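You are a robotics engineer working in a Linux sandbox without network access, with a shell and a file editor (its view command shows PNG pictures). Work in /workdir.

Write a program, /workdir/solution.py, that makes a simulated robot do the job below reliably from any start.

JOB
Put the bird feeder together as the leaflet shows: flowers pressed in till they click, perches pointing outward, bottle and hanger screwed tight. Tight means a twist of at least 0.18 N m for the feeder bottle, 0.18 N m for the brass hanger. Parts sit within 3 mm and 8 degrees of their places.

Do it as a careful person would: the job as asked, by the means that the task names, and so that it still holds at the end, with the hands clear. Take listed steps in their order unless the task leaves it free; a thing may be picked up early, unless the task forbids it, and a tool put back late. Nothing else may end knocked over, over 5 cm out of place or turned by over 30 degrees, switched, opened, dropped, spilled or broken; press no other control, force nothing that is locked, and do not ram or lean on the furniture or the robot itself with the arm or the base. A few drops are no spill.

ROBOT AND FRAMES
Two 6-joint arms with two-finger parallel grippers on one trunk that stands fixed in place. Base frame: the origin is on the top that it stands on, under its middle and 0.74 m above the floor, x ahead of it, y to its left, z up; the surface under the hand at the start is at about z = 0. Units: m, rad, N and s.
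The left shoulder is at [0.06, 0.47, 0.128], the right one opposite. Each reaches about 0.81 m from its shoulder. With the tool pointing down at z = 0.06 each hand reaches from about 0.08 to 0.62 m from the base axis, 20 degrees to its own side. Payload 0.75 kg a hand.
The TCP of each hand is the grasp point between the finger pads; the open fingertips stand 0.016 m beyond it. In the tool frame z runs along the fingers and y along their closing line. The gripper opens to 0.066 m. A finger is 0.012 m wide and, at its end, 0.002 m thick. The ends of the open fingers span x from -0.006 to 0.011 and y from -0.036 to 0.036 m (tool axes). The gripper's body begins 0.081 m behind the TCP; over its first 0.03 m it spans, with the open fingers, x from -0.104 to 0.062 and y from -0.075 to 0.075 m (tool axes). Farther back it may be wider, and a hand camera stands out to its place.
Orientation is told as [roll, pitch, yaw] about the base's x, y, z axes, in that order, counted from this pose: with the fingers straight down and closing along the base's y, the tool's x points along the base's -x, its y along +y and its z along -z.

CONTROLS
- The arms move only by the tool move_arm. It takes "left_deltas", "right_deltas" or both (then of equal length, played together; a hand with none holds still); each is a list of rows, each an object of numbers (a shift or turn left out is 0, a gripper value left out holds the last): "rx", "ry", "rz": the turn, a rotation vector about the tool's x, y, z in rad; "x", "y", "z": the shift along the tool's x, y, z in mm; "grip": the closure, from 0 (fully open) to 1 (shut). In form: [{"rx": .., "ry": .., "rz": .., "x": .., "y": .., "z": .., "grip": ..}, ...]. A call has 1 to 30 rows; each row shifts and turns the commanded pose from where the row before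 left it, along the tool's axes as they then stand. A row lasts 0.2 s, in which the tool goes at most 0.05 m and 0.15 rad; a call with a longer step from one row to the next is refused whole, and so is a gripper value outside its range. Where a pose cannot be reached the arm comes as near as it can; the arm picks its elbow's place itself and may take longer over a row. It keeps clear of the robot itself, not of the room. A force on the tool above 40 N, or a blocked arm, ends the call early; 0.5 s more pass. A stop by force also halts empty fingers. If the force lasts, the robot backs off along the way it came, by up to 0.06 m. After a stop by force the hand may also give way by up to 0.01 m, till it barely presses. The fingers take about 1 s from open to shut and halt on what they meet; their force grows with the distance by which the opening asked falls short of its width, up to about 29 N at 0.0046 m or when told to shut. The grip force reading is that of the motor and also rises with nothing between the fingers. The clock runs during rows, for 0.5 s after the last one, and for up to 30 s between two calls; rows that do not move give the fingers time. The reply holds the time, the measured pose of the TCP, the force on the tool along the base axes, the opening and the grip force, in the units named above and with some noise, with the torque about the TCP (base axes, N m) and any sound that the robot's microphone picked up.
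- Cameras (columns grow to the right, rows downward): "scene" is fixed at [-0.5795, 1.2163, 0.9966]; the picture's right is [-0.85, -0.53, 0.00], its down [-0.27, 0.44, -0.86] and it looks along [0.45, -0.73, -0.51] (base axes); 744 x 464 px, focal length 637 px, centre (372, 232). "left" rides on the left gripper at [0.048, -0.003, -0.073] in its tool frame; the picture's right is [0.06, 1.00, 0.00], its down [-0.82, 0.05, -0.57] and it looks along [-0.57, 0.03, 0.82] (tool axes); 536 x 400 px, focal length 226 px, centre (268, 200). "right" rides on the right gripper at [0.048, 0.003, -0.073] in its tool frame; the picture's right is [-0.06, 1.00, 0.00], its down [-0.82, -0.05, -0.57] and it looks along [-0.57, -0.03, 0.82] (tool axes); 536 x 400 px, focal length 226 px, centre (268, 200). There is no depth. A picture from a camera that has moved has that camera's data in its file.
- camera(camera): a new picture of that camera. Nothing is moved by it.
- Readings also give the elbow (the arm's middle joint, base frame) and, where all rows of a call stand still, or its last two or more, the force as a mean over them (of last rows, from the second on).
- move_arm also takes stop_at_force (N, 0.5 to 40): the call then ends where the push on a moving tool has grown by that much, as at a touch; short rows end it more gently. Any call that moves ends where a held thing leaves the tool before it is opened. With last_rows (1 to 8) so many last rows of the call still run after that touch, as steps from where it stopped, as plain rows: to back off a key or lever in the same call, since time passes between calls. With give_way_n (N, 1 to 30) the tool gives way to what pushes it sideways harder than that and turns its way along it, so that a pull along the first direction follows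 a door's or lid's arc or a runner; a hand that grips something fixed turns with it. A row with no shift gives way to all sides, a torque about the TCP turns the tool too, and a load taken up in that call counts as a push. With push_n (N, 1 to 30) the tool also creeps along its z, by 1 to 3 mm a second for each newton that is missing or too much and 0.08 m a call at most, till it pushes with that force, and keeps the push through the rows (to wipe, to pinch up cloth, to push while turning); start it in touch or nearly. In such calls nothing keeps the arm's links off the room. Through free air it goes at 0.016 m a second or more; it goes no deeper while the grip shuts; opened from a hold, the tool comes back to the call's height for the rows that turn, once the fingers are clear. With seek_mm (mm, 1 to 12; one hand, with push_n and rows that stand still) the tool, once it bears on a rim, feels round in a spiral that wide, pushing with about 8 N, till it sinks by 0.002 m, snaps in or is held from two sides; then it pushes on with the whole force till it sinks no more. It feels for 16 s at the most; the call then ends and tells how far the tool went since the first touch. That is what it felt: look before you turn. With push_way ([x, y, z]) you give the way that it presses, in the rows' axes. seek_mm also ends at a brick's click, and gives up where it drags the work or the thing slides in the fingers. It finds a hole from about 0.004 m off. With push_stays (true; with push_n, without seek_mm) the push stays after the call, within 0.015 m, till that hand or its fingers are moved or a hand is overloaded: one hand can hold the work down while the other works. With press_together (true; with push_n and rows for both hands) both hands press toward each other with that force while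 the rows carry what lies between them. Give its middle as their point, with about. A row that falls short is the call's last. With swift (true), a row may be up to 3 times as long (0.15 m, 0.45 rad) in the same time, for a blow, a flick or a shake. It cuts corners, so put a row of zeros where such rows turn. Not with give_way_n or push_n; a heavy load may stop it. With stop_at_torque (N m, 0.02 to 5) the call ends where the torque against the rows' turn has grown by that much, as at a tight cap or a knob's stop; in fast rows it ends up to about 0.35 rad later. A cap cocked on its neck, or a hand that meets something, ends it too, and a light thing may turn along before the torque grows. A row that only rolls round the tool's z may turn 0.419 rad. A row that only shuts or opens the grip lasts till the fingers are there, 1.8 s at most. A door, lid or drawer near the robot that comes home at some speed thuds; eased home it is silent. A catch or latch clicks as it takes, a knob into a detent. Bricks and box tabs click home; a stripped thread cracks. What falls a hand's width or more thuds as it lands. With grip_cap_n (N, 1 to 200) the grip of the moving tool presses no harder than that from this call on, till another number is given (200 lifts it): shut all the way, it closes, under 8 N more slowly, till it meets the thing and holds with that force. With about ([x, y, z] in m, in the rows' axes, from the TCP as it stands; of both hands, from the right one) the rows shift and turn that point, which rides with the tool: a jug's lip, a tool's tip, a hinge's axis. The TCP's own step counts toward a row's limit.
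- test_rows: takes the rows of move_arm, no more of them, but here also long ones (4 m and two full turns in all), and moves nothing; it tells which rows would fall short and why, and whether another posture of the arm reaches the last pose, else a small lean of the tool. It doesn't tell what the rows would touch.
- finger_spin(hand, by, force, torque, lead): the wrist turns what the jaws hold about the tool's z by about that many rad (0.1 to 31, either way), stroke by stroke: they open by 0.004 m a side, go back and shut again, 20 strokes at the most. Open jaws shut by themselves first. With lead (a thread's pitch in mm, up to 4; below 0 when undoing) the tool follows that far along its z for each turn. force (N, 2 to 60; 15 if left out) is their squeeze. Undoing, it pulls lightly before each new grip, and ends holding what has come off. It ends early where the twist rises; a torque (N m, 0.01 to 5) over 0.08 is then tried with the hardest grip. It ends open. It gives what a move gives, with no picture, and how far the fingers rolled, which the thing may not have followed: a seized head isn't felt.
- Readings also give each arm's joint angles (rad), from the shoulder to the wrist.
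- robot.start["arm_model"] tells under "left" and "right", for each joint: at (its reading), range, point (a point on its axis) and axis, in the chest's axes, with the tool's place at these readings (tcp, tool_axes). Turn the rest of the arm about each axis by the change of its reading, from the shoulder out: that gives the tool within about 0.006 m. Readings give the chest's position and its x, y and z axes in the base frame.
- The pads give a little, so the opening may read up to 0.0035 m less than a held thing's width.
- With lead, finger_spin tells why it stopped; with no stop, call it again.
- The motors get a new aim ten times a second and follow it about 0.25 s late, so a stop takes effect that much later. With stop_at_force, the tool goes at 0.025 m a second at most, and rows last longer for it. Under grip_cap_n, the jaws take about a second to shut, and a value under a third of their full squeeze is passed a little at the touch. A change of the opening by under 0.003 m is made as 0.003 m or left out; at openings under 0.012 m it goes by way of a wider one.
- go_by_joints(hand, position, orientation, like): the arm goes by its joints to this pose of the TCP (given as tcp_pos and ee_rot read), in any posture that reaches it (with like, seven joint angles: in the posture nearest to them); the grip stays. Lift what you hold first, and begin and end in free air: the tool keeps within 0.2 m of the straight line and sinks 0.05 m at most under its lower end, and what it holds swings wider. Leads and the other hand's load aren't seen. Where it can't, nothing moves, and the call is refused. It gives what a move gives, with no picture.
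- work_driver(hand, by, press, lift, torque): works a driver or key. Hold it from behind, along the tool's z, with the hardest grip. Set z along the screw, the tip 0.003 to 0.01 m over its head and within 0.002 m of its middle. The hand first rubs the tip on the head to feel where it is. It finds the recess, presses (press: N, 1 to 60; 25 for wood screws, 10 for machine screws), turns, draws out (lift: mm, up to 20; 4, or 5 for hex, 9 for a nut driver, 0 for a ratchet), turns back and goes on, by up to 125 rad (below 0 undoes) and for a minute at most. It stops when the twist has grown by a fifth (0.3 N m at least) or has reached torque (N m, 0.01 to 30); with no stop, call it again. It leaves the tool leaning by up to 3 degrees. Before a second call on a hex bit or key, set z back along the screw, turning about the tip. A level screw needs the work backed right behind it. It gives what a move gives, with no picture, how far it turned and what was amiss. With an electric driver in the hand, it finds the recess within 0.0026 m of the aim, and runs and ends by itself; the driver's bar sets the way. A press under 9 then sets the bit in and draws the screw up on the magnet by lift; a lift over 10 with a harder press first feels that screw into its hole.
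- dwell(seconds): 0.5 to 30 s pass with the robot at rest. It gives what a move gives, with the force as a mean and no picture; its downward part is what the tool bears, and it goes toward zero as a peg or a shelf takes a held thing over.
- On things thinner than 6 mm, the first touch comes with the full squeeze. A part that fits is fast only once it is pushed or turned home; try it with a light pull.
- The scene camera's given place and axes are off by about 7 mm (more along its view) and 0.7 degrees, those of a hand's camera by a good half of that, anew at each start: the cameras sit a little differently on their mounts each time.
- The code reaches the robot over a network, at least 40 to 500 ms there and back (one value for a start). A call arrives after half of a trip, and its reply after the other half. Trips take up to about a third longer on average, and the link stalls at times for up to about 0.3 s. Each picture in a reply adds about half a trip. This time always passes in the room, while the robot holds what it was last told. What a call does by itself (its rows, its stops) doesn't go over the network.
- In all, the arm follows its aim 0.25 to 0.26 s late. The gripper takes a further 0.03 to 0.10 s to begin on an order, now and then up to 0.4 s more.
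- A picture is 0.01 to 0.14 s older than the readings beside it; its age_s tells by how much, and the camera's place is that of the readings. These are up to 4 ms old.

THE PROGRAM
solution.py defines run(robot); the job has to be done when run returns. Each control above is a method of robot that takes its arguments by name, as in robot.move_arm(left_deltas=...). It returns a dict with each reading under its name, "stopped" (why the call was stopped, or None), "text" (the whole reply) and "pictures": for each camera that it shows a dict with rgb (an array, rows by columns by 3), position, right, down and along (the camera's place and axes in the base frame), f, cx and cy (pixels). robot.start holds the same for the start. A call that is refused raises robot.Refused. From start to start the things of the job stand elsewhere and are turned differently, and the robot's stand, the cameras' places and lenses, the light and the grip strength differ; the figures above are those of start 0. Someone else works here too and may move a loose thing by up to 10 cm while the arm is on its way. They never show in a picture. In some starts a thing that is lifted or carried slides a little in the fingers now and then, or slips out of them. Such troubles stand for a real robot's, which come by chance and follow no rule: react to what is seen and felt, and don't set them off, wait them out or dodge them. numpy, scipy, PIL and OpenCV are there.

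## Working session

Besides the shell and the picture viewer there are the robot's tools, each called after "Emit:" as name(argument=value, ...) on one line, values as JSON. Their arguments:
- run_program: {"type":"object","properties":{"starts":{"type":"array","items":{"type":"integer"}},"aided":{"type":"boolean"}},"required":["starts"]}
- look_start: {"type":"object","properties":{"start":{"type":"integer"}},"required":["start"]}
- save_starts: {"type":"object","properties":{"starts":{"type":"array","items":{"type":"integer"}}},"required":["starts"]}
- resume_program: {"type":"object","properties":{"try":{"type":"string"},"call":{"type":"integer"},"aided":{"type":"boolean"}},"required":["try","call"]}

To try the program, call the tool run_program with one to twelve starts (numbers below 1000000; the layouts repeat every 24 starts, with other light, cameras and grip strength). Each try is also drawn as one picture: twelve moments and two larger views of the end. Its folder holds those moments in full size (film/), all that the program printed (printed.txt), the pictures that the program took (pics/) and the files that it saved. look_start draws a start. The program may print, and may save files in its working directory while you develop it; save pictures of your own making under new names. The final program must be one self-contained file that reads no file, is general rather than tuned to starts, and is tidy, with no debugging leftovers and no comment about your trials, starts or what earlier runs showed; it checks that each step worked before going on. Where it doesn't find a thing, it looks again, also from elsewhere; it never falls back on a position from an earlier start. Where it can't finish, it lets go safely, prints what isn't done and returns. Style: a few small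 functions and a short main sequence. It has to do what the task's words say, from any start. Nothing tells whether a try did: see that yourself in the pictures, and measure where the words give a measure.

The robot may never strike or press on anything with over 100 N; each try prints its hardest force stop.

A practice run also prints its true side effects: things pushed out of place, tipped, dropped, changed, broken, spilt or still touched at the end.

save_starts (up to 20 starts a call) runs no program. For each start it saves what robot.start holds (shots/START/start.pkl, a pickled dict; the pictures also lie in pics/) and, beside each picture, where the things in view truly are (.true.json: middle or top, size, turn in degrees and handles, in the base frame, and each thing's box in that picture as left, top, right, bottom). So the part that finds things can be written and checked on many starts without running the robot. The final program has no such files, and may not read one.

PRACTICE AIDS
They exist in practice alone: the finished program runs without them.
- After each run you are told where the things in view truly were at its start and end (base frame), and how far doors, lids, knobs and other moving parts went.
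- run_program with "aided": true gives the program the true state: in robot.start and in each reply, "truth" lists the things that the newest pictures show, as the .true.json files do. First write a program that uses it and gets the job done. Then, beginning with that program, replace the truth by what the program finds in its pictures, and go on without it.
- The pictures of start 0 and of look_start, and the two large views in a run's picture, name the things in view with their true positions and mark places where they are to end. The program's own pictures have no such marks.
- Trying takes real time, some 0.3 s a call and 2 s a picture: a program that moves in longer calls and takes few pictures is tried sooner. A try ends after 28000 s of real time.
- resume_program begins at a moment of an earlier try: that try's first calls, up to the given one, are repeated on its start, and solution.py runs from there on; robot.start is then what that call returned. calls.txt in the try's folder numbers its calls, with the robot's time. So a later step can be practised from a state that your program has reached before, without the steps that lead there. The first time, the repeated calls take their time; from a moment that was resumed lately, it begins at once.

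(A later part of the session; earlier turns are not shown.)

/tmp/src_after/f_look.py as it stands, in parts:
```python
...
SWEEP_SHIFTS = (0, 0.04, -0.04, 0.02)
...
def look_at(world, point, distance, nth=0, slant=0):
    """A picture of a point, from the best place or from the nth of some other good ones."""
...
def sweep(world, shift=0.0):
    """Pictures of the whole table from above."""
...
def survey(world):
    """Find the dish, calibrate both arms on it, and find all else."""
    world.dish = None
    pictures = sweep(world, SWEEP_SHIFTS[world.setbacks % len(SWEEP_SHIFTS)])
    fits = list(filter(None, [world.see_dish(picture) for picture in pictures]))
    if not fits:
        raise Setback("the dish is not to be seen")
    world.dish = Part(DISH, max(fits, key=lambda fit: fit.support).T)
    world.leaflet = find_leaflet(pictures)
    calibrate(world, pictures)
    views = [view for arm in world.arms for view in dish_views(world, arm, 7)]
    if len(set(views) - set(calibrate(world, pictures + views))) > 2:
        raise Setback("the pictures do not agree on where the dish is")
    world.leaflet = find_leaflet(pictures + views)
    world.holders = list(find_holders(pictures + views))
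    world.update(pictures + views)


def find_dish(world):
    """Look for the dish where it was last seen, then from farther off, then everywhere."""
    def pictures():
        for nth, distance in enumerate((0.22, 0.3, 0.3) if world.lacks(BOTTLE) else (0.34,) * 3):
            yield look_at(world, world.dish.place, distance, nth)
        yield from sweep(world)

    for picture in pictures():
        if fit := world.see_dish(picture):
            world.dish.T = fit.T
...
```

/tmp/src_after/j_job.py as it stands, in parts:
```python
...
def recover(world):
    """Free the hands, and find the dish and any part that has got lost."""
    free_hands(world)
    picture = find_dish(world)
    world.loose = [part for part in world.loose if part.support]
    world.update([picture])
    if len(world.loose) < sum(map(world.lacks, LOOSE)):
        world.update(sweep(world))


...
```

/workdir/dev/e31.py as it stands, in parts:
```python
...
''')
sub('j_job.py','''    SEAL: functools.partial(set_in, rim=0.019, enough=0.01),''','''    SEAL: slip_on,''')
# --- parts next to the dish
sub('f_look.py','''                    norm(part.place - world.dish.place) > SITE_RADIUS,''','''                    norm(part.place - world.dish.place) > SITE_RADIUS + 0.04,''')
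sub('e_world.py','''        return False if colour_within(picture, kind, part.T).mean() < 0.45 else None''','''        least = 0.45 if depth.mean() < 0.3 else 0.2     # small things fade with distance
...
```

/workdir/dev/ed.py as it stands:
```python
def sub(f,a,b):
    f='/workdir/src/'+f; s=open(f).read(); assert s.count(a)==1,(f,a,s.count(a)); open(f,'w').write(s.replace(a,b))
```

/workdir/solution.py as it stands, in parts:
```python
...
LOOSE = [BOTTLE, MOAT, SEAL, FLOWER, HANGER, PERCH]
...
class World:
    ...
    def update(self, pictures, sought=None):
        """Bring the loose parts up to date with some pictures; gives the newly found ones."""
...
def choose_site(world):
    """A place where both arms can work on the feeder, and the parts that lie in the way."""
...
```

```bash
cd /workdir/dev; cat > e34.py <<'EOF'
from ed import sub
sub('f_look.py','''    world.update(pictures + views)


''','''    world.update(pictures + views)
    world.update([look_at(world, choose_site(world)[0], 0.24, nth) for nth in range(2)])
    find_missing(world)


def find_missing(world):
    """Look over the table again, from other places, if a part is not accounted for."""
    if len(world.loose) < sum(map(world.lacks, LOOSE)):
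        world.update(sweep(world, SWEEP_SHIFTS[(world.setbacks + 1) % len(SWEEP_SHIFTS)]))


''')
sub('j_job.py','''    if len(world.loose) < sum(map(world.lacks, LOOSE)):
        world.update(sweep(world))
''','''    find_missing(world)
''')
EOF
python e34.py; cd ..; ./mk.sh; python -m pyflakes solution.py 2>/dev/null | head; sed -n '/^def slip_on/,/^def over_axis/p' src/i_fit.py; cp -r src src_v8
```

```text
def slip_on(world, arm, seat):
    """Slip the held seal over the neck. If it sticks there, push it down with both fingertips."""
    set_in(world, arm, seat, 0.019, 0.014)
    release(arm)
    for _ in range(3):
        offset = seat_offset(world, arm.picture(), SEAL, seat)
        if offset is not None and offset[2] < 2.5 * MM:
            return
        arm.grip(0.038)
        arm.roll(arm.aim[5] - np.copysign(np.pi / 2, arm.aim[5]))
        down = over_axis(world, arm, 0.05)
        arm.glide(raised(down, 0.028))
        arm.settle(raised(down, 0.028), tries=3)
        arm.sink(0.028)
        st(arm, 'on seal')
        arm.bear(14, down)
        st(arm, 'on seal')
        arm.bear(0)
        arm.glide(raised(down, 0.035))
        arm.grip(WIDEST)


def start_thread(world, arm, seat, aside=0.0):
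    """Set the held part on its thread and give it a first turn about its own axis."""
    kind = arm.held.part.kind
    seat = raised(seat, -STARTED[kind])
    seat = seat @ turned(Z, arm.inverse(world.dish.T @ seat @ inv(arm.held.T))[0][5] + STROKE)
    for near in NEAR_BY:
        line_up(world, arm, seat @ near, 0.015, aside)
        if tilt(arm.tool) < 172 * DEG:
            break
        lower(world, arm, seat)
        arm.bear(8)
        part, start, before = arm.tool @ arm.held.T, arm.aim, arm.tool[2, 3]
        st(arm, 'borne')
        turns = turned(Z, -np.linspace(0, STROKE - arm.aim[5], 41)[1:])
        aims = start + arm.inverse(part @ turns @ inv(arm.held.T))[0] - arm.q
        arm.play(aims)
        st(arm, 'first turn')
        sunk, twist = before - arm.tool[2, 3], arm.twist
        taken = height_over(world, arm, seat) < 0.008 or sunk > 0.6 * PITCH[kind]
        upright = arm.held.seen and tilt(arm.held.part.T) < 12 * DEG
        if taken and upright and twist < 0.2:
            arm.bear(0)
            return
        arm.play([*aims[::-1], start])
        arm.glide(raised(arm.tool, 0.012), 0.003)
        if not upright:
            break
    raise Setback(f"the thread of the {kind.name} does not take")


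def over_axis(world, arm, height):
```

Emit:
run_program(starts=[120,121,122,123,124,125,126,127,128,129,130,131])

```text
start 120: the program ran to its end; ended at 1242 s after 683 calls; force stops 0; side effects: none; picture: runs/031_start120/film.png
truly, at the start (base frame, m): feeder dish middle [0.391, -0.032, 0.022], turned 87.0 degrees; black perch middle [0.173, -0.101, 0.008], turned -60.0 degrees; black perch middle [0.284, -0.468, 0.008], turned -101.0 degrees; black perch middle [0.074, -0.261, 0.008], turned 134.0 degrees; black perch middle [0.497, -0.359, 0.008], turned -51.0 degrees; white seal middle [0.378, 0.235, 0.005], turned -176.0 degrees; green ant moat middle [0.401, 0.117, 0.011], turned 24.0 degrees; yellow flower middle [0.218, 0.056, 0.013], turned 154.0 degrees; yellow flower middle [0.251, -0.002, 0.013], turned 140.0 degrees; yellow flower middle [0.324, 0.301, 0.013], turned 66.0 degrees; yellow flower middle [0.263, 0.15, 0.013], turned -31.0 degrees; feeder bottle middle [0.41, 0.36, 0.029], turned 89.0 degrees; brass hanger middle [0.494, -0.239, 0.009], turned -93.0 degrees; perch holder middle [0.33, -0.235, 0.009], turned -90.0 degrees; flower holder middle [0.207, 0.198, 0.008], turned -68.0 degrees; leaflet middle [0.698, 0.086, 0.133], turned -77.0 degrees
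truly, at the end (base frame, m): feeder dish middle [0.228, -0.016, 0.022], turned -98.0 degrees; black perch middle [0.241, 0.079, 0.025], turned 83.0 degrees; black perch middle [0.323, -0.028, 0.025], turned -6.0 degrees; black perch middle [0.134, -0.003, 0.025], turned 172.0 degrees; black perch middle [0.216, -0.11, 0.025], turned -97.0 degrees; white seal middle [0.229, -0.015, 0.028], turned 144.0 degrees; green ant moat middle [0.229, -0.016, 0.169], turned 165.0 degrees; yellow flower middle [0.179, -0.009, 0.039], turned -109.0 degrees; yellow flower middle [0.222, -0.065, 0.039], turned 102.0 degrees; yellow flower middle [0.278, -0.022, 0.039], turned -149.0 degrees; yellow flower middle [0.235, 0.034, 0.039], turned 140.0 degrees; feeder bottle middle [0.228, -0.016, 0.111], turned -53.0 degrees; brass hanger middle [0.228, -0.016, 0.203], turned -170.0 degrees; perch holder middle [0.33, -0.235, 0.009], turned -90.0 degrees; flower holder middle [0.207, 0.198, 0.008], turned -68.0 degrees
The feeder is put together.
calls 683 pics 119 t 1242.3 cpu 118 MB 283

start 121: the program ran to its end; ended at 1592 s after 749 calls; force stops 0; side effects: none; picture: runs/031_start121/film.png
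truly, at the start (base frame, m): feeder dish middle [0.365, 0.001, 0.022], turned -76.0 degrees; black perch middle [0.392, -0.51, 0.008], turned -162.0 degrees; black perch middle [0.393, -0.36, 0.008], turned -83.0 degrees; black perch middle [0.477, -0.228, 0.008], turned -57.0 degrees; black perch middle [0.497, -0.317, 0.008], turned -106.0 degrees; white seal middle [0.384, 0.366, 0.005], turned 18.0 degrees; green ant moat middle [0.178, 0.328, 0.011], turned 19.0 degrees; yellow flower middle [0.195, 0.043, 0.013], turned -156.0 degrees; yellow flower middle [0.183, 0.1, 0.013], turned -51.0 degrees; yellow flower middle [0.149, -0.024, 0.013], turned 24.0 degrees; yellow flower middle [0.357, 0.156, 0.013], turned -129.0 degrees; feeder bottle middle [0.472, 0.25, 0.029], turned 142.0 degrees; brass hanger middle [0.221, -0.4, 0.009], turned -49.0 degrees; perch holder middle [0.33, -0.235, 0.009], turned -90.0 degrees; flower holder middle [0.28, 0.21, 0.008], turned -90.0 degrees; leaflet middle [0.715, 0.035, 0.133], turned -89.0 degrees
truly, at the end (base frame, m): feeder dish middle [0.232, -0.02, 0.022], turned 160.0 degrees; black perch middle [0.264, 0.069, 0.025], turned 71.0 degrees; black perch middle [0.321, -0.052, 0.025], turned -19.0 degrees; black perch middle [0.142, 0.013, 0.025], turned 160.0 degrees; black perch middle [0.199, -0.109, 0.025], turned -110.0 degrees; white seal middle [0.231, -0.02, 0.028], turned -171.0 degrees; green ant moat middle [0.233, -0.02, 0.169], turned -166.0 degrees; yellow flower middle [0.185, -0.003, 0.039], turned -76.0 degrees; yellow flower middle [0.249, 0.027, 0.039], turned -72.0 degrees; yellow flower middle [0.215, -0.067, 0.039], turned -174.0 degrees; yellow flower middle [0.279, -0.037, 0.039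], turned -41.0 degrees; feeder bottle middle [0.232, -0.02, 0.111], turned 93.0 degrees; brass hanger middle [0.232, -0.02, 0.203], turned -89.0 degrees; perch holder middle [0.33, -0.235, 0.009], turned -90.0 degrees; flower holder middle [0.28, 0.21, 0.008], turned -90.0 degrees
Setback: the flower is not where it was
The feeder is put together.
calls 749 pics 126 t 1592.2 cpu 125 MB 286

start 122: the program ran to its end; ended at 1222 s after 659 calls; force stops 0; side effects: none; picture: runs/031_start122/film.png
truly, at the start (base frame, m): feeder dish middle [0.221, 0.004, 0.022], turned 85.0 degrees; black perch middle [0.298, -0.396, 0.008], turned -59.0 degrees; black perch middle [0.117, -0.167, 0.008], turned 13.0 degrees; black perch middle [0.526, -0.152, 0.008], turned -142.0 degrees; black perch middle [0.501, 0.021, 0.008], turned 111.0 degrees; green ant moat middle [0.488, 0.373, 0.011], turned 59.0 degrees; yellow flower middle [0.375, -0.005, 0.013], turned -73.0 degrees; yellow flower middle [0.429, 0.234, 0.013], turned 138.0 degrees; yellow flower middle [0.239, 0.403, 0.013], turned 44.0 degrees; yellow flower middle [0.372, 0.044, 0.013], turned -95.0 degrees; feeder bottle middle [0.488, 0.13, 0.029], turned -12.0 degrees; brass hanger middle [0.205, -0.334, 0.009], turned -3.0 degrees; flower holder middle [0.28, 0.21, 0.008], turned -90.0 degrees; perch holder middle [0.33, -0.235, 0.009], turned -90.0 degrees; leaflet middle [0.718, 0.037, 0.133], turned -86.0 degrees
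truly, at the end (base frame, m): feeder dish middle [0.226, -0.009, 0.022], turned -133.0 degrees; black perch middle [0.295, -0.074, 0.025], turned -44.0 degrees; black perch middle [0.157, 0.057, 0.025], turned 136.0 degrees; black perch middle [0.161, -0.078, 0.025], turned -133.0 degrees; black perch middle [0.292, 0.06, 0.025], turned 46.0 degrees; white seal middle [0.226, -0.009, 0.028], turned 115.0 degrees; green ant moat middle [0.226, -0.009, 0.169], turned -153.0 degrees; yellow flower middle [0.263, -0.043, 0.039], turned 103.0 degrees; yellow flower middle [0.19, 0.026, 0.039], turned 110.0 degrees; yellow flower middle [0.192, -0.045, 0.039], turned 117.0 degrees; yellow flower middle [0.26, 0.028, 0.039], turned 130.0 degrees; feeder bottle middle [0.226, -0.009, 0.111], turned -1.0 degrees; brass hanger middle [0.226, -0.009, 0.203], turned -161.0 degrees; perch holder middle [0.33, -0.235, 0.009], turned -90.0 degrees; flower holder middle [0.28, 0.21, 0.008], turned -90.0 degrees
Setback: the bottle slipped out of the fingers
The feeder is put together.
calls 659 pics 121 t 1221.9 cpu 108 MB 293

start 123: the program ran to its end; ended at 1275 s after 716 calls; force stops 0; side effects: none; picture: runs/031_start123/film.png
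truly, at the start (base frame, m): feeder dish middle [0.159, -0.135, 0.022], turned 12.0 degrees; black perch middle [0.53, -0.232, 0.008], turned 113.0 degrees; black perch middle [0.452, -0.559, 0.008], turned -111.0 degrees; black perch middle [0.182, -0.372, 0.008], turned 131.0 degrees; black perch middle [0.382, -0.026, 0.008], turned -35.0 degrees; white seal middle [0.547, 0.047, 0.005], turned 96.0 degrees; green ant moat middle [0.392, 0.285, 0.011], turned -11.0 degrees; yellow flower middle [0.314, -0.093, 0.013], turned 11.0 degrees; yellow flower middle [0.502, 0.292, 0.013], turned 77.0 degrees; yellow flower middle [0.443, 0.073, 0.013], turned 126.0 degrees; yellow flower middle [0.225, 0.198, 0.013], turned 164.0 degrees; feeder bottle middle [0.257, 0.319, 0.029], turned 105.0 degrees; brass hanger middle [0.134, -0.291, 0.009], turned -163.0 degrees; flower holder middle [0.28, 0.11, 0.008], turned -90.0 degrees; perch holder middle [0.33, -0.335, 0.009], turned -90.0 degrees
truly, at the end (base frame, m): feeder dish middle [0.23, -0.058, 0.022], turned -54.0 degrees; black perch middle [0.287, -0.135, 0.025], turned -53.0 degrees; black perch middle [0.154, -0.115, 0.025], turned -144.0 degrees; black perch middle [0.174, 0.018, 0.025], turned 126.0 degrees; black perch middle [0.307, -0.002, 0.025], turned 37.0 degrees; green ant moat middle [0.231, -0.059, 0.169], turned 144.0 degrees; yellow flower middle [0.26, -0.099, 0.039], turned -16.0 degrees; yellow flower middle [0.271, -0.029, 0.039], turned 72.0 degrees; yellow flower middle [0.19, -0.087, 0.039], turned -84.0 degrees; feeder bottle middle [0.23, -0.058, 0.111], turned 121.0 degrees; brass hanger middle [0.23, -0.058, 0.203], turned 14.0 degrees; perch holder middle [0.33, -0.335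, 0.009], turned -90.0 degrees
Setback: the dish is not where it was
Setback: the bottle is not where it was
The feeder is put together.
calls 716 pics 127 t 1274.6 cpu 121 MB 295

start 124: the program ran to its end; ended at 1526 s after 697 calls; force stops 0; side effects: none; picture: runs/031_start124/film.png
truly, at the start (base frame, m): feeder dish middle [0.308, -0.006, 0.022], turned -20.0 degrees; black perch middle [0.442, -0.406, 0.008], turned 131.0 degrees; black perch middle [0.486, -0.184, 0.008], turned -87.0 degrees; black perch middle [0.14, -0.278, 0.023], turned 37.0 degrees; black perch middle [0.343, -0.337, 0.015], turned -179.0 degrees; white seal middle [0.191, 0.234, 0.005], turned -76.0 degrees; green ant moat middle [0.079, 0.281, 0.011], turned -44.0 degrees; yellow flower middle [0.435, 0.194, 0.013], turned 156.0 degrees; yellow flower middle [0.474, 0.148, 0.013], turned 33.0 degrees; yellow flower middle [0.468, 0.239, 0.013], turned 49.0 degrees; yellow flower middle [0.527, 0.361, 0.013], turned -152.0 degrees; feeder bottle middle [0.259, 0.447, 0.029], turned 41.0 degrees; brass hanger middle [0.203, -0.434, 0.009], turned 11.0 degrees; perch holder middle [0.247, -0.254, 0.009], turned -66.0 degrees; flower holder middle [0.359, 0.264, 0.008], turned -114.0 degrees; leaflet middle [0.712, 0.075, 0.133], turned -98.0 degrees
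truly, at the end (base frame, m): feeder dish middle [0.225, -0.015, 0.022], turned 149.0 degrees; black perch middle [0.274, 0.066, 0.025], turned 59.0 degrees; black perch middle [0.143, 0.034, 0.025], turned 149.0 degrees; black perch middle [0.305, -0.065, 0.025], turned -33.0 degrees; black perch middle [0.176, -0.096, 0.025], turned -121.0 degrees; white seal middle [0.225, -0.014, 0.028], turned 148.0 degrees; green ant moat middle [0.225, -0.015, 0.169], turned 102.0 degrees; yellow flower middle [0.182, 0.011, 0.039], turned -158.0 degrees; yellow flower middle [0.199, -0.058, 0.039], turned 0.0 degrees; yellow flower middle [0.25, 0.028, 0.039], turned -78.0 degrees; yellow flower middle [0.267, -0.041, 0.039], turned -95.0 degrees; feeder bottle middle [0.225, -0.015, 0.111], turned 13.0 degrees; brass hanger middle [0.225, -0.015, 0.203], turned 27.0 degrees; flower holder middle [0.359, 0.264, 0.008], turned -114.0 degrees; perch holder middle [0.247, -0.254, 0.009], turned -66.0 degrees
The feeder is put together.
calls 697 pics 125 t 1526.0 cpu 123 MB 285

start 125: the program ran to its end; ended at 2305 s after 1367 calls; force stops 3, the hardest at 40 N; side effects: none; picture: runs/031_start125/film.png
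truly, at the start (base frame, m): feeder dish middle [0.452, 0.1, 0.022], turned 158.0 degrees; black perch middle [0.545, -0.245, 0.008], turned -61.0 degrees; black perch middle [0.193, -0.156, 0.015], turned 52.0 degrees; black perch middle [0.456, -0.081, 0.008], turned 166.0 degrees; black perch middle [0.19, -0.318, 0.008], turned -138.0 degrees; white seal middle [0.411, 0.33, 0.005], turned -112.0 degrees; green ant moat middle [0.223, 0.52, 0.011], turned 120.0 degrees; yellow flower middle [0.523, 0.282, 0.013], turned -33.0 degrees; yellow flower middle [0.106, 0.214, 0.013], turned 51.0 degrees; yellow flower middle [0.181, 0.351, 0.013], turned 87.0 degrees; feeder bottle middle [0.466, 0.489, 0.029], turned -35.0 degrees; brass hanger middle [0.322, -0.386, 0.009], turned 11.0 degrees; perch holder middle [0.306, -0.142, 0.009], turned -95.0 degrees; flower holder middle [0.28, 0.31, 0.008], turned -90.0 degrees; leaflet middle [0.706, 0.113, 0.133], turned -89.0 degrees
truly, at the end (base frame, m): feeder dish middle [0.229, 0.048, 0.022], turned -150.0 degrees; black perch middle [0.31, 0.096, 0.025], turned 33.0 degrees; black perch middle [0.147, 0.0, 0.025], turned -149.0 degrees; black perch middle [0.18, 0.13, 0.025], turned 120.0 degrees; black perch middle [0.277, -0.033, 0.025], turned -58.0 degrees; green ant moat middle [0.228, 0.048, 0.169], turned -119.0 degrees; yellow flower middle [0.185, 0.023, 0.039], turned 59.0 degrees; yellow flower middle [0.203, 0.091, 0.039], turned 23.0 degrees; yellow flower middle [0.254, 0.005, 0.039], turned -140.0 degrees; yellow flower middle [0.272, 0.073, 0.039], turned 43.0 degrees; feeder bottle middle [0.229, 0.048, 0.111], turned 97.0 degrees; brass hanger middle [0.229, 0.048, 0.203], turned 65.0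 degrees; flower holder middle [0.28, 0.31, 0.008], turned -90.0 degrees; perch holder middle [0.306, -0.142, 0.009], turned -95.0 degrees
Setback: the left arm is blocked on its way
Setback: there is no way to move the perch
Setback: the right arm is blocked on its way
Setback: the right arm is blocked on its way
Setback: there is no way to move the perch
Setback: there is no way to move the perch
Setback: there is no way to move the perch
Setback: there is no way to move the perch
The feeder is put together.
calls 1367 pics 182 t 2304.6 cpu 209 MB 382

start 126: the program ran to its end; ended at 1356 s after 649 calls; force stops 0; side effects: none; picture: runs/031_start126/film.png
truly, at the start (base frame, m): feeder dish middle [0.21, 0.002, 0.022], turned 61.0 degrees; black perch middle [0.218, -0.268, 0.008], turned -170.0 degrees; black perch middle [0.393, -0.032, 0.008], turned -39.0 degrees; black perch middle [0.472, -0.46, 0.008], turned -90.0 degrees; black perch middle [0.475, -0.161, 0.008], turned 96.0 degrees; white seal middle [0.345, 0.392, 0.005], turned -45.0 degrees; green ant moat middle [0.253, 0.417, 0.011], turned 105.0 degrees; yellow flower middle [0.478, 0.082, 0.013], turned 135.0 degrees; yellow flower middle [0.366, 0.096, 0.013], turned -73.0 degrees; yellow flower middle [0.4, 0.204, 0.013], turned 8.0 degrees; yellow flower middle [0.194, 0.323, 0.013], turned -178.0 degrees; feeder bottle middle [0.547, 0.366, 0.029], turned -151.0 degrees; brass hanger middle [0.141, -0.188, 0.009], turned 105.0 degrees; flower holder middle [0.287, 0.232, 0.008], turned -91.0 degrees; perch holder middle [0.333, -0.248, 0.009], turned -85.0 degrees; leaflet middle [0.685, -0.013, 0.133], turned -84.0 degrees
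truly, at the end (base frame, m): feeder dish middle [0.224, -0.019, 0.022], turned -103.0 degrees; black perch middle [0.203, -0.112, 0.025], turned -102.0 degrees; black perch middle [0.131, 0.001, 0.025], turned 169.0 degrees; black perch middle [0.244, 0.074, 0.025], turned 80.0 degrees; black perch middle [0.316, -0.039, 0.025], turned -11.0 degrees; white seal middle [0.224, -0.019, 0.028], turned 94.0 degrees; green ant moat middle [0.224, -0.019, 0.169], turned -167.0 degrees; yellow flower middle [0.272, -0.03, 0.039], turned 170.0 degrees; yellow flower middle [0.212, -0.067, 0.039], turned 5.0 degrees; yellow flower middle [0.234, 0.03, 0.039], turned 113.0 degrees; yellow flower middle [0.175, -0.008, 0.039], turned -65.0 degrees; feeder bottle middle [0.224, -0.019, 0.111], turned -149.0 degrees; brass hanger middle [0.224, -0.019, 0.203], turned -151.0 degrees; perch holder middle [0.333, -0.248, 0.009], turned -85.0 degrees; flower holder middle [0.287, 0.232, 0.008], turned -91.0 degrees
The feeder is put together.
calls 649 pics 111 t 1355.5 cpu 103 MB 274

start 127: the program ran to its end; ended at 1455 s after 737 calls; force stops 0; side effects: none; picture: runs/031_start127/film.png
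truly, at the start (base frame, m): feeder dish middle [0.38, -0.055, 0.022], turned 102.0 degrees; black perch middle [0.17, -0.071, 0.008], turned 74.0 degrees; black perch middle [0.163, 0.013, 0.008], turned 102.0 degrees; black perch middle [0.161, -0.344, 0.008], turned -46.0 degrees; black perch middle [0.38, -0.45, 0.008], turned -117.0 degrees; white seal middle [0.518, 0.35, 0.005], turned 140.0 degrees; green ant moat middle [0.334, 0.338, 0.011], turned 68.0 degrees; yellow flower middle [0.167, 0.151, 0.013], turned -170.0 degrees; yellow flower middle [0.217, 0.38, 0.013], turned -47.0 degrees; yellow flower middle [0.216, 0.286, 0.013], turned 26.0 degrees; yellow flower middle [0.376, 0.254, 0.013], turned 23.0 degrees; feeder bottle middle [0.414, 0.152, 0.029], turned 142.0 degrees; brass hanger middle [0.511, -0.253, 0.009], turned 153.0 degrees; perch holder middle [0.33, -0.285, 0.009], turned -90.0 degrees; flower holder middle [0.28, 0.16, 0.008], turned -90.0 degrees; leaflet middle [0.649, 0.021, 0.133], turned -79.0 degrees
truly, at the end (base frame, m): feeder dish middle [0.232, -0.021, 0.022], turned -88.0 degrees; black perch middle [0.137, -0.024, 0.025], turned -179.0 degrees; black perch middle [0.327, -0.018, 0.025], turned 2.0 degrees; black perch middle [0.229, 0.074, 0.025], turned 91.0 degrees; black perch middle [0.235, -0.116, 0.025], turned -88.0 degrees; white seal middle [0.232, -0.021, 0.028], turned -97.0 degrees; green ant moat middle [0.232, -0.022, 0.169], turned 161.0 degrees; yellow flower middle [0.282, -0.019, 0.039], turned 27.0 degrees; yellow flower middle [0.23, 0.029, 0.039], turned -119.0 degrees; yellow flower middle [0.182, -0.023, 0.039], turned 118.0 degrees; yellow flower middle [0.234, -0.071, 0.039], turned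 56.0 degrees; feeder bottle middle [0.232, -0.021, 0.111], turned -91.0 degrees; brass hanger middle [0.232, -0.021, 0.203], turned 20.0 degrees; perch holder middle [0.33, -0.285, 0.009], turned -90.0 degrees; flower holder middle [0.28, 0.16, 0.008], turned -90.0 degrees
Setback: the bottle is not where it was
The feeder is put together.
calls 737 pics 129 t 1454.5 cpu 132 MB 298

start 128: the program ran to its end; ended at 1227 s after 691 calls; force stops 0; side effects: none; picture: runs/031_start128/film.png
truly, at the start (base frame, m): feeder dish middle [0.193, -0.07, 0.022], turned 84.0 degrees; black perch middle [0.064, -0.303, 0.008], turned 108.0 degrees; black perch middle [0.374, -0.441, 0.008], turned 33.0 degrees; black perch middle [0.361, -0.074, 0.008], turned 78.0 degrees; white seal middle [0.384, -0.002, 0.005], turned 32.0 degrees; green ant moat middle [0.437, 0.274, 0.011], turned -155.0 degrees; yellow flower middle [0.155, 0.275, 0.013], turned -78.0 degrees; yellow flower middle [0.371, 0.172, 0.013], turned -177.0 degrees; yellow flower middle [0.053, 0.085, 0.013], turned -93.0 degrees; yellow flower middle [0.368, 0.113, 0.013], turned -107.0 degrees; feeder bottle middle [0.041, 0.279, 0.029], turned 85.0 degrees; brass hanger middle [0.538, -0.197, 0.009], turned -128.0 degrees; flower holder middle [0.23, 0.16, 0.008], turned -90.0 degrees; leaflet middle [0.624, 0.074, 0.133], turned -88.0 degrees; perch holder middle [0.274, -0.282, 0.009], turned -90.0 degrees
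truly, at the end (base frame, m): feeder dish middle [0.22, -0.014, 0.022], turned 76.0 degrees; black perch middle [0.128, 0.009, 0.025], turned 167.0 degrees; black perch middle [0.197, -0.106, 0.025], turned -104.0 degrees; black perch middle [0.243, 0.079, 0.025], turned 76.0 degrees; black perch middle [0.312, -0.036, 0.025], turned -14.0 degrees; white seal middle [0.22, -0.014, 0.028], turned -53.0 degrees; green ant moat middle [0.22, -0.013, 0.169], turned 38.0 degrees; yellow flower middle [0.171, -0.001, 0.039], turned 105.0 degrees; yellow flower middle [0.268, -0.026, 0.039], turned -70.0 degrees; yellow flower middle [0.207, -0.062, 0.039], turned -32.0 degrees; yellow flower middle [0.232, 0.035, 0.039], turned -150.0 degrees; feeder bottle middle [0.22, -0.014, 0.111], turned -92.0 degrees; brass hanger middle [0.22, -0.014, 0.203], turned -73.0 degrees; perch holder middle [0.274, -0.282, 0.009], turned -90.0 degrees; flower holder middle [0.23, 0.16, 0.008], turned -90.0 degrees
The feeder is put together.
calls 691 pics 115 t 1227.0 cpu 113 MB 279

start 129: the program ran to its end; ended at 1283 s after 734 calls; force stops 0; side effects: none; picture: runs/031_start129/film.png
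truly, at the start (base frame, m): feeder dish middle [0.445, 0.11, 0.022], turned -179.0 degrees; black perch middle [0.396, -0.087, 0.017], turned -165.0 degrees; black perch middle [0.163, -0.031, 0.008], turned -24.0 degrees; black perch middle [0.547, -0.169, 0.008], turned 179.0 degrees; black perch middle [0.278, -0.29, 0.008], turned 25.0 degrees; white seal middle [0.571, 0.337, 0.005], turned 70.0 degrees; green ant moat middle [0.286, 0.375, 0.011], turned -14.0 degrees; yellow flower middle [0.504, 0.305, 0.013], turned -57.0 degrees; yellow flower middle [0.164, 0.047, 0.013], turned 37.0 degrees; yellow flower middle [0.414, 0.252, 0.013], turned 157.0 degrees; yellow flower middle [0.266, 0.023, 0.013], turned -179.0 degrees; feeder bottle middle [0.066, 0.246, 0.029], turned 62.0 degrees; brass hanger middle [0.191, -0.206, 0.009], turned 10.0 degrees; perch holder middle [0.315, -0.11, 0.009], turned -96.0 degrees; flower holder middle [0.28, 0.26, 0.008], turned -90.0 degrees; leaflet middle [0.737, 0.02, 0.133], turned -91.0 degrees
truly, at the end (base frame, m): feeder dish middle [0.301, 0.092, 0.022], turned -82.0 degrees; black perch middle [0.287, 0.186, 0.025], turned 99.0 degrees; black perch middle [0.394, 0.106, 0.025], turned 11.0 degrees; black perch middle [0.206, 0.079, 0.025], turned -172.0 degrees; black perch middle [0.314, -0.001, 0.026], turned -82.0 degrees; white seal middle [0.301, 0.092, 0.028], turned -162.0 degrees; green ant moat middle [0.301, 0.093, 0.169], turned 174.0 degrees; yellow flower middle [0.308, 0.043, 0.039], turned 26.0 degrees; yellow flower middle [0.251, 0.085, 0.039], turned 29.0 degrees; yellow flower middle [0.35, 0.099, 0.039], turned 106.0 degrees; yellow flower middle [0.293, 0.142, 0.039], turned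 130.0 degrees; feeder bottle middle [0.301, 0.092, 0.111], turned 25.0 degrees; brass hanger middle [0.301, 0.092, 0.203], turned -96.0 degrees; flower holder middle [0.28, 0.26, 0.008], turned -90.0 degrees
Setback: the thread of the hanger does not take
The feeder is put together.
calls 734 pics 131 t 1282.5 cpu 128 MB 304

start 130: the program ran to its end; ended at 1365 s after 710 calls; force stops 0; side effects: none; picture: runs/031_start130/film.png
truly, at the start (base frame, m): feeder dish middle [0.317, -0.054, 0.022], turned -80.0 degrees; black perch middle [0.13, -0.268, 0.008], turned -98.0 degrees; black perch middle [0.495, -0.17, 0.008], turned 37.0 degrees; black perch middle [0.493, -0.279, 0.008], turned -10.0 degrees; black perch middle [0.489, -0.35, 0.008], turned -176.0 degrees; white seal middle [0.486, 0.066, 0.005], turned -138.0 degrees; green ant moat middle [0.318, 0.406, 0.011], turned -52.0 degrees; yellow flower middle [0.08, 0.212, 0.013], turned 35.0 degrees; yellow flower middle [0.103, 0.074, 0.013], turned -39.0 degrees; yellow flower middle [0.336, 0.311, 0.013], turned 106.0 degrees; yellow flower middle [0.385, 0.274, 0.013], turned 105.0 degrees; feeder bottle middle [0.489, 0.362, 0.029], turned -3.0 degrees; brass hanger middle [0.266, -0.426, 0.009], turned 9.0 degrees; perch holder middle [0.33, -0.285, 0.009], turned -90.0 degrees; flower holder middle [0.28, 0.16, 0.008], turned -90.0 degrees; leaflet middle [0.687, -0.1, 0.133], turned -98.0 degrees
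truly, at the end (base frame, m): feeder dish middle [0.226, -0.012, 0.022], turned 12.0 degrees; black perch middle [0.134, -0.032, 0.025], turned -167.0 degrees; black perch middle [0.207, 0.081, 0.025], turned 102.0 degrees; black perch middle [0.246, -0.105, 0.025], turned -78.0 degrees; black perch middle [0.319, 0.008, 0.025], turned 12.0 degrees; green ant moat middle [0.226, -0.012, 0.169], turned 36.0 degrees; yellow flower middle [0.177, -0.022, 0.039], turned -178.0 degrees; yellow flower middle [0.216, 0.037, 0.039], turned -73.0 degrees; yellow flower middle [0.275, -0.001, 0.039], turned 117.0 degrees; yellow flower middle [0.237, -0.061, 0.039], turned -169.0 degrees; feeder bottle middle [0.226, -0.012, 0.111], turned 52.0 degrees; brass hanger middle [0.226, -0.012, 0.203], turned 27.0 degrees; perch holder middle [0.33, -0.285, 0.009], turned -90.0 degrees; flower holder middle [0.28, 0.16, 0.008], turned -90.0 degrees
The feeder is put together.
calls 710 pics 136 t 1364.7 cpu 132 MB 303

start 131: the program ran to its end; ended at 1859 s after 847 calls; force stops 0; side effects: none; picture: runs/031_start131/film.png
truly, at the start (base frame, m): feeder dish middle [0.405, 0.062, 0.022], turned -5.0 degrees; black perch middle [0.162, -0.283, 0.008], turned -91.0 degrees; black perch middle [0.17, -0.375, 0.008], turned -154.0 degrees; black perch middle [0.462, -0.147, 0.008], turned -103.0 degrees; black perch middle [0.314, -0.278, 0.008], turned 0.0 degrees; white seal middle [0.407, 0.574, 0.005], turned 107.0 degrees; green ant moat middle [0.201, 0.52, 0.011], turned 178.0 degrees; yellow flower middle [0.405, 0.48, 0.013], turned -173.0 degrees; yellow flower middle [0.278, 0.408, 0.013], turned 138.0 degrees; yellow flower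 middle [0.484, 0.334, 0.013], turned -77.0 degrees; yellow flower middle [0.119, 0.336, 0.013], turned 75.0 degrees; feeder bottle middle [0.488, 0.25, 0.029], turned 173.0 degrees; brass hanger middle [0.157, -0.201, 0.009], turned -45.0 degrees; perch holder middle [0.33, -0.135, 0.009], turned -90.0 degrees; flower holder middle [0.28, 0.31, 0.008], turned -90.0 degrees; leaflet middle [0.72, 0.128, 0.133], turned -97.0 degrees
truly, at the end (base frame, m): feeder dish middle [0.206, 0.042, 0.022], turned 98.0 degrees; black perch middle [0.193, 0.136, 0.025], turned 98.0 degrees; black perch middle [0.301, 0.054, 0.025], turned 7.0 degrees; black perch middle [0.219, -0.052, 0.025], turned -82.0 degrees; black perch middle [0.112, 0.029, 0.025], turned -172.0 degrees; green ant moat middle [0.206, 0.042, 0.169], turned -131.0 degrees; yellow flower middle [0.256, 0.049, 0.039], turned 107.0 degrees; yellow flower middle [0.2, 0.091, 0.039], turned 53.0 degrees; yellow flower middle [0.213, -0.008, 0.039], turned -102.0 degrees; yellow flower middle [0.157, 0.035, 0.039], turned 36.0 degrees; feeder bottle middle [0.206, 0.042, 0.111], turned 99.0 degrees; brass hanger middle [0.206, 0.042, 0.203], turned -117.0 degrees; flower holder middle [0.28, 0.31, 0.008], turned -90.0 degrees; perch holder middle [0.33, -0.135, 0.009], turned -90.0 degrees
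Setback: the thread of the hanger does not take
Setback: there is no way to move the hanger
Setback: there is no way to move the hanger
The feeder is put together.
calls 847 pics 151 t 1858.9 cpu 159 MB 318
```

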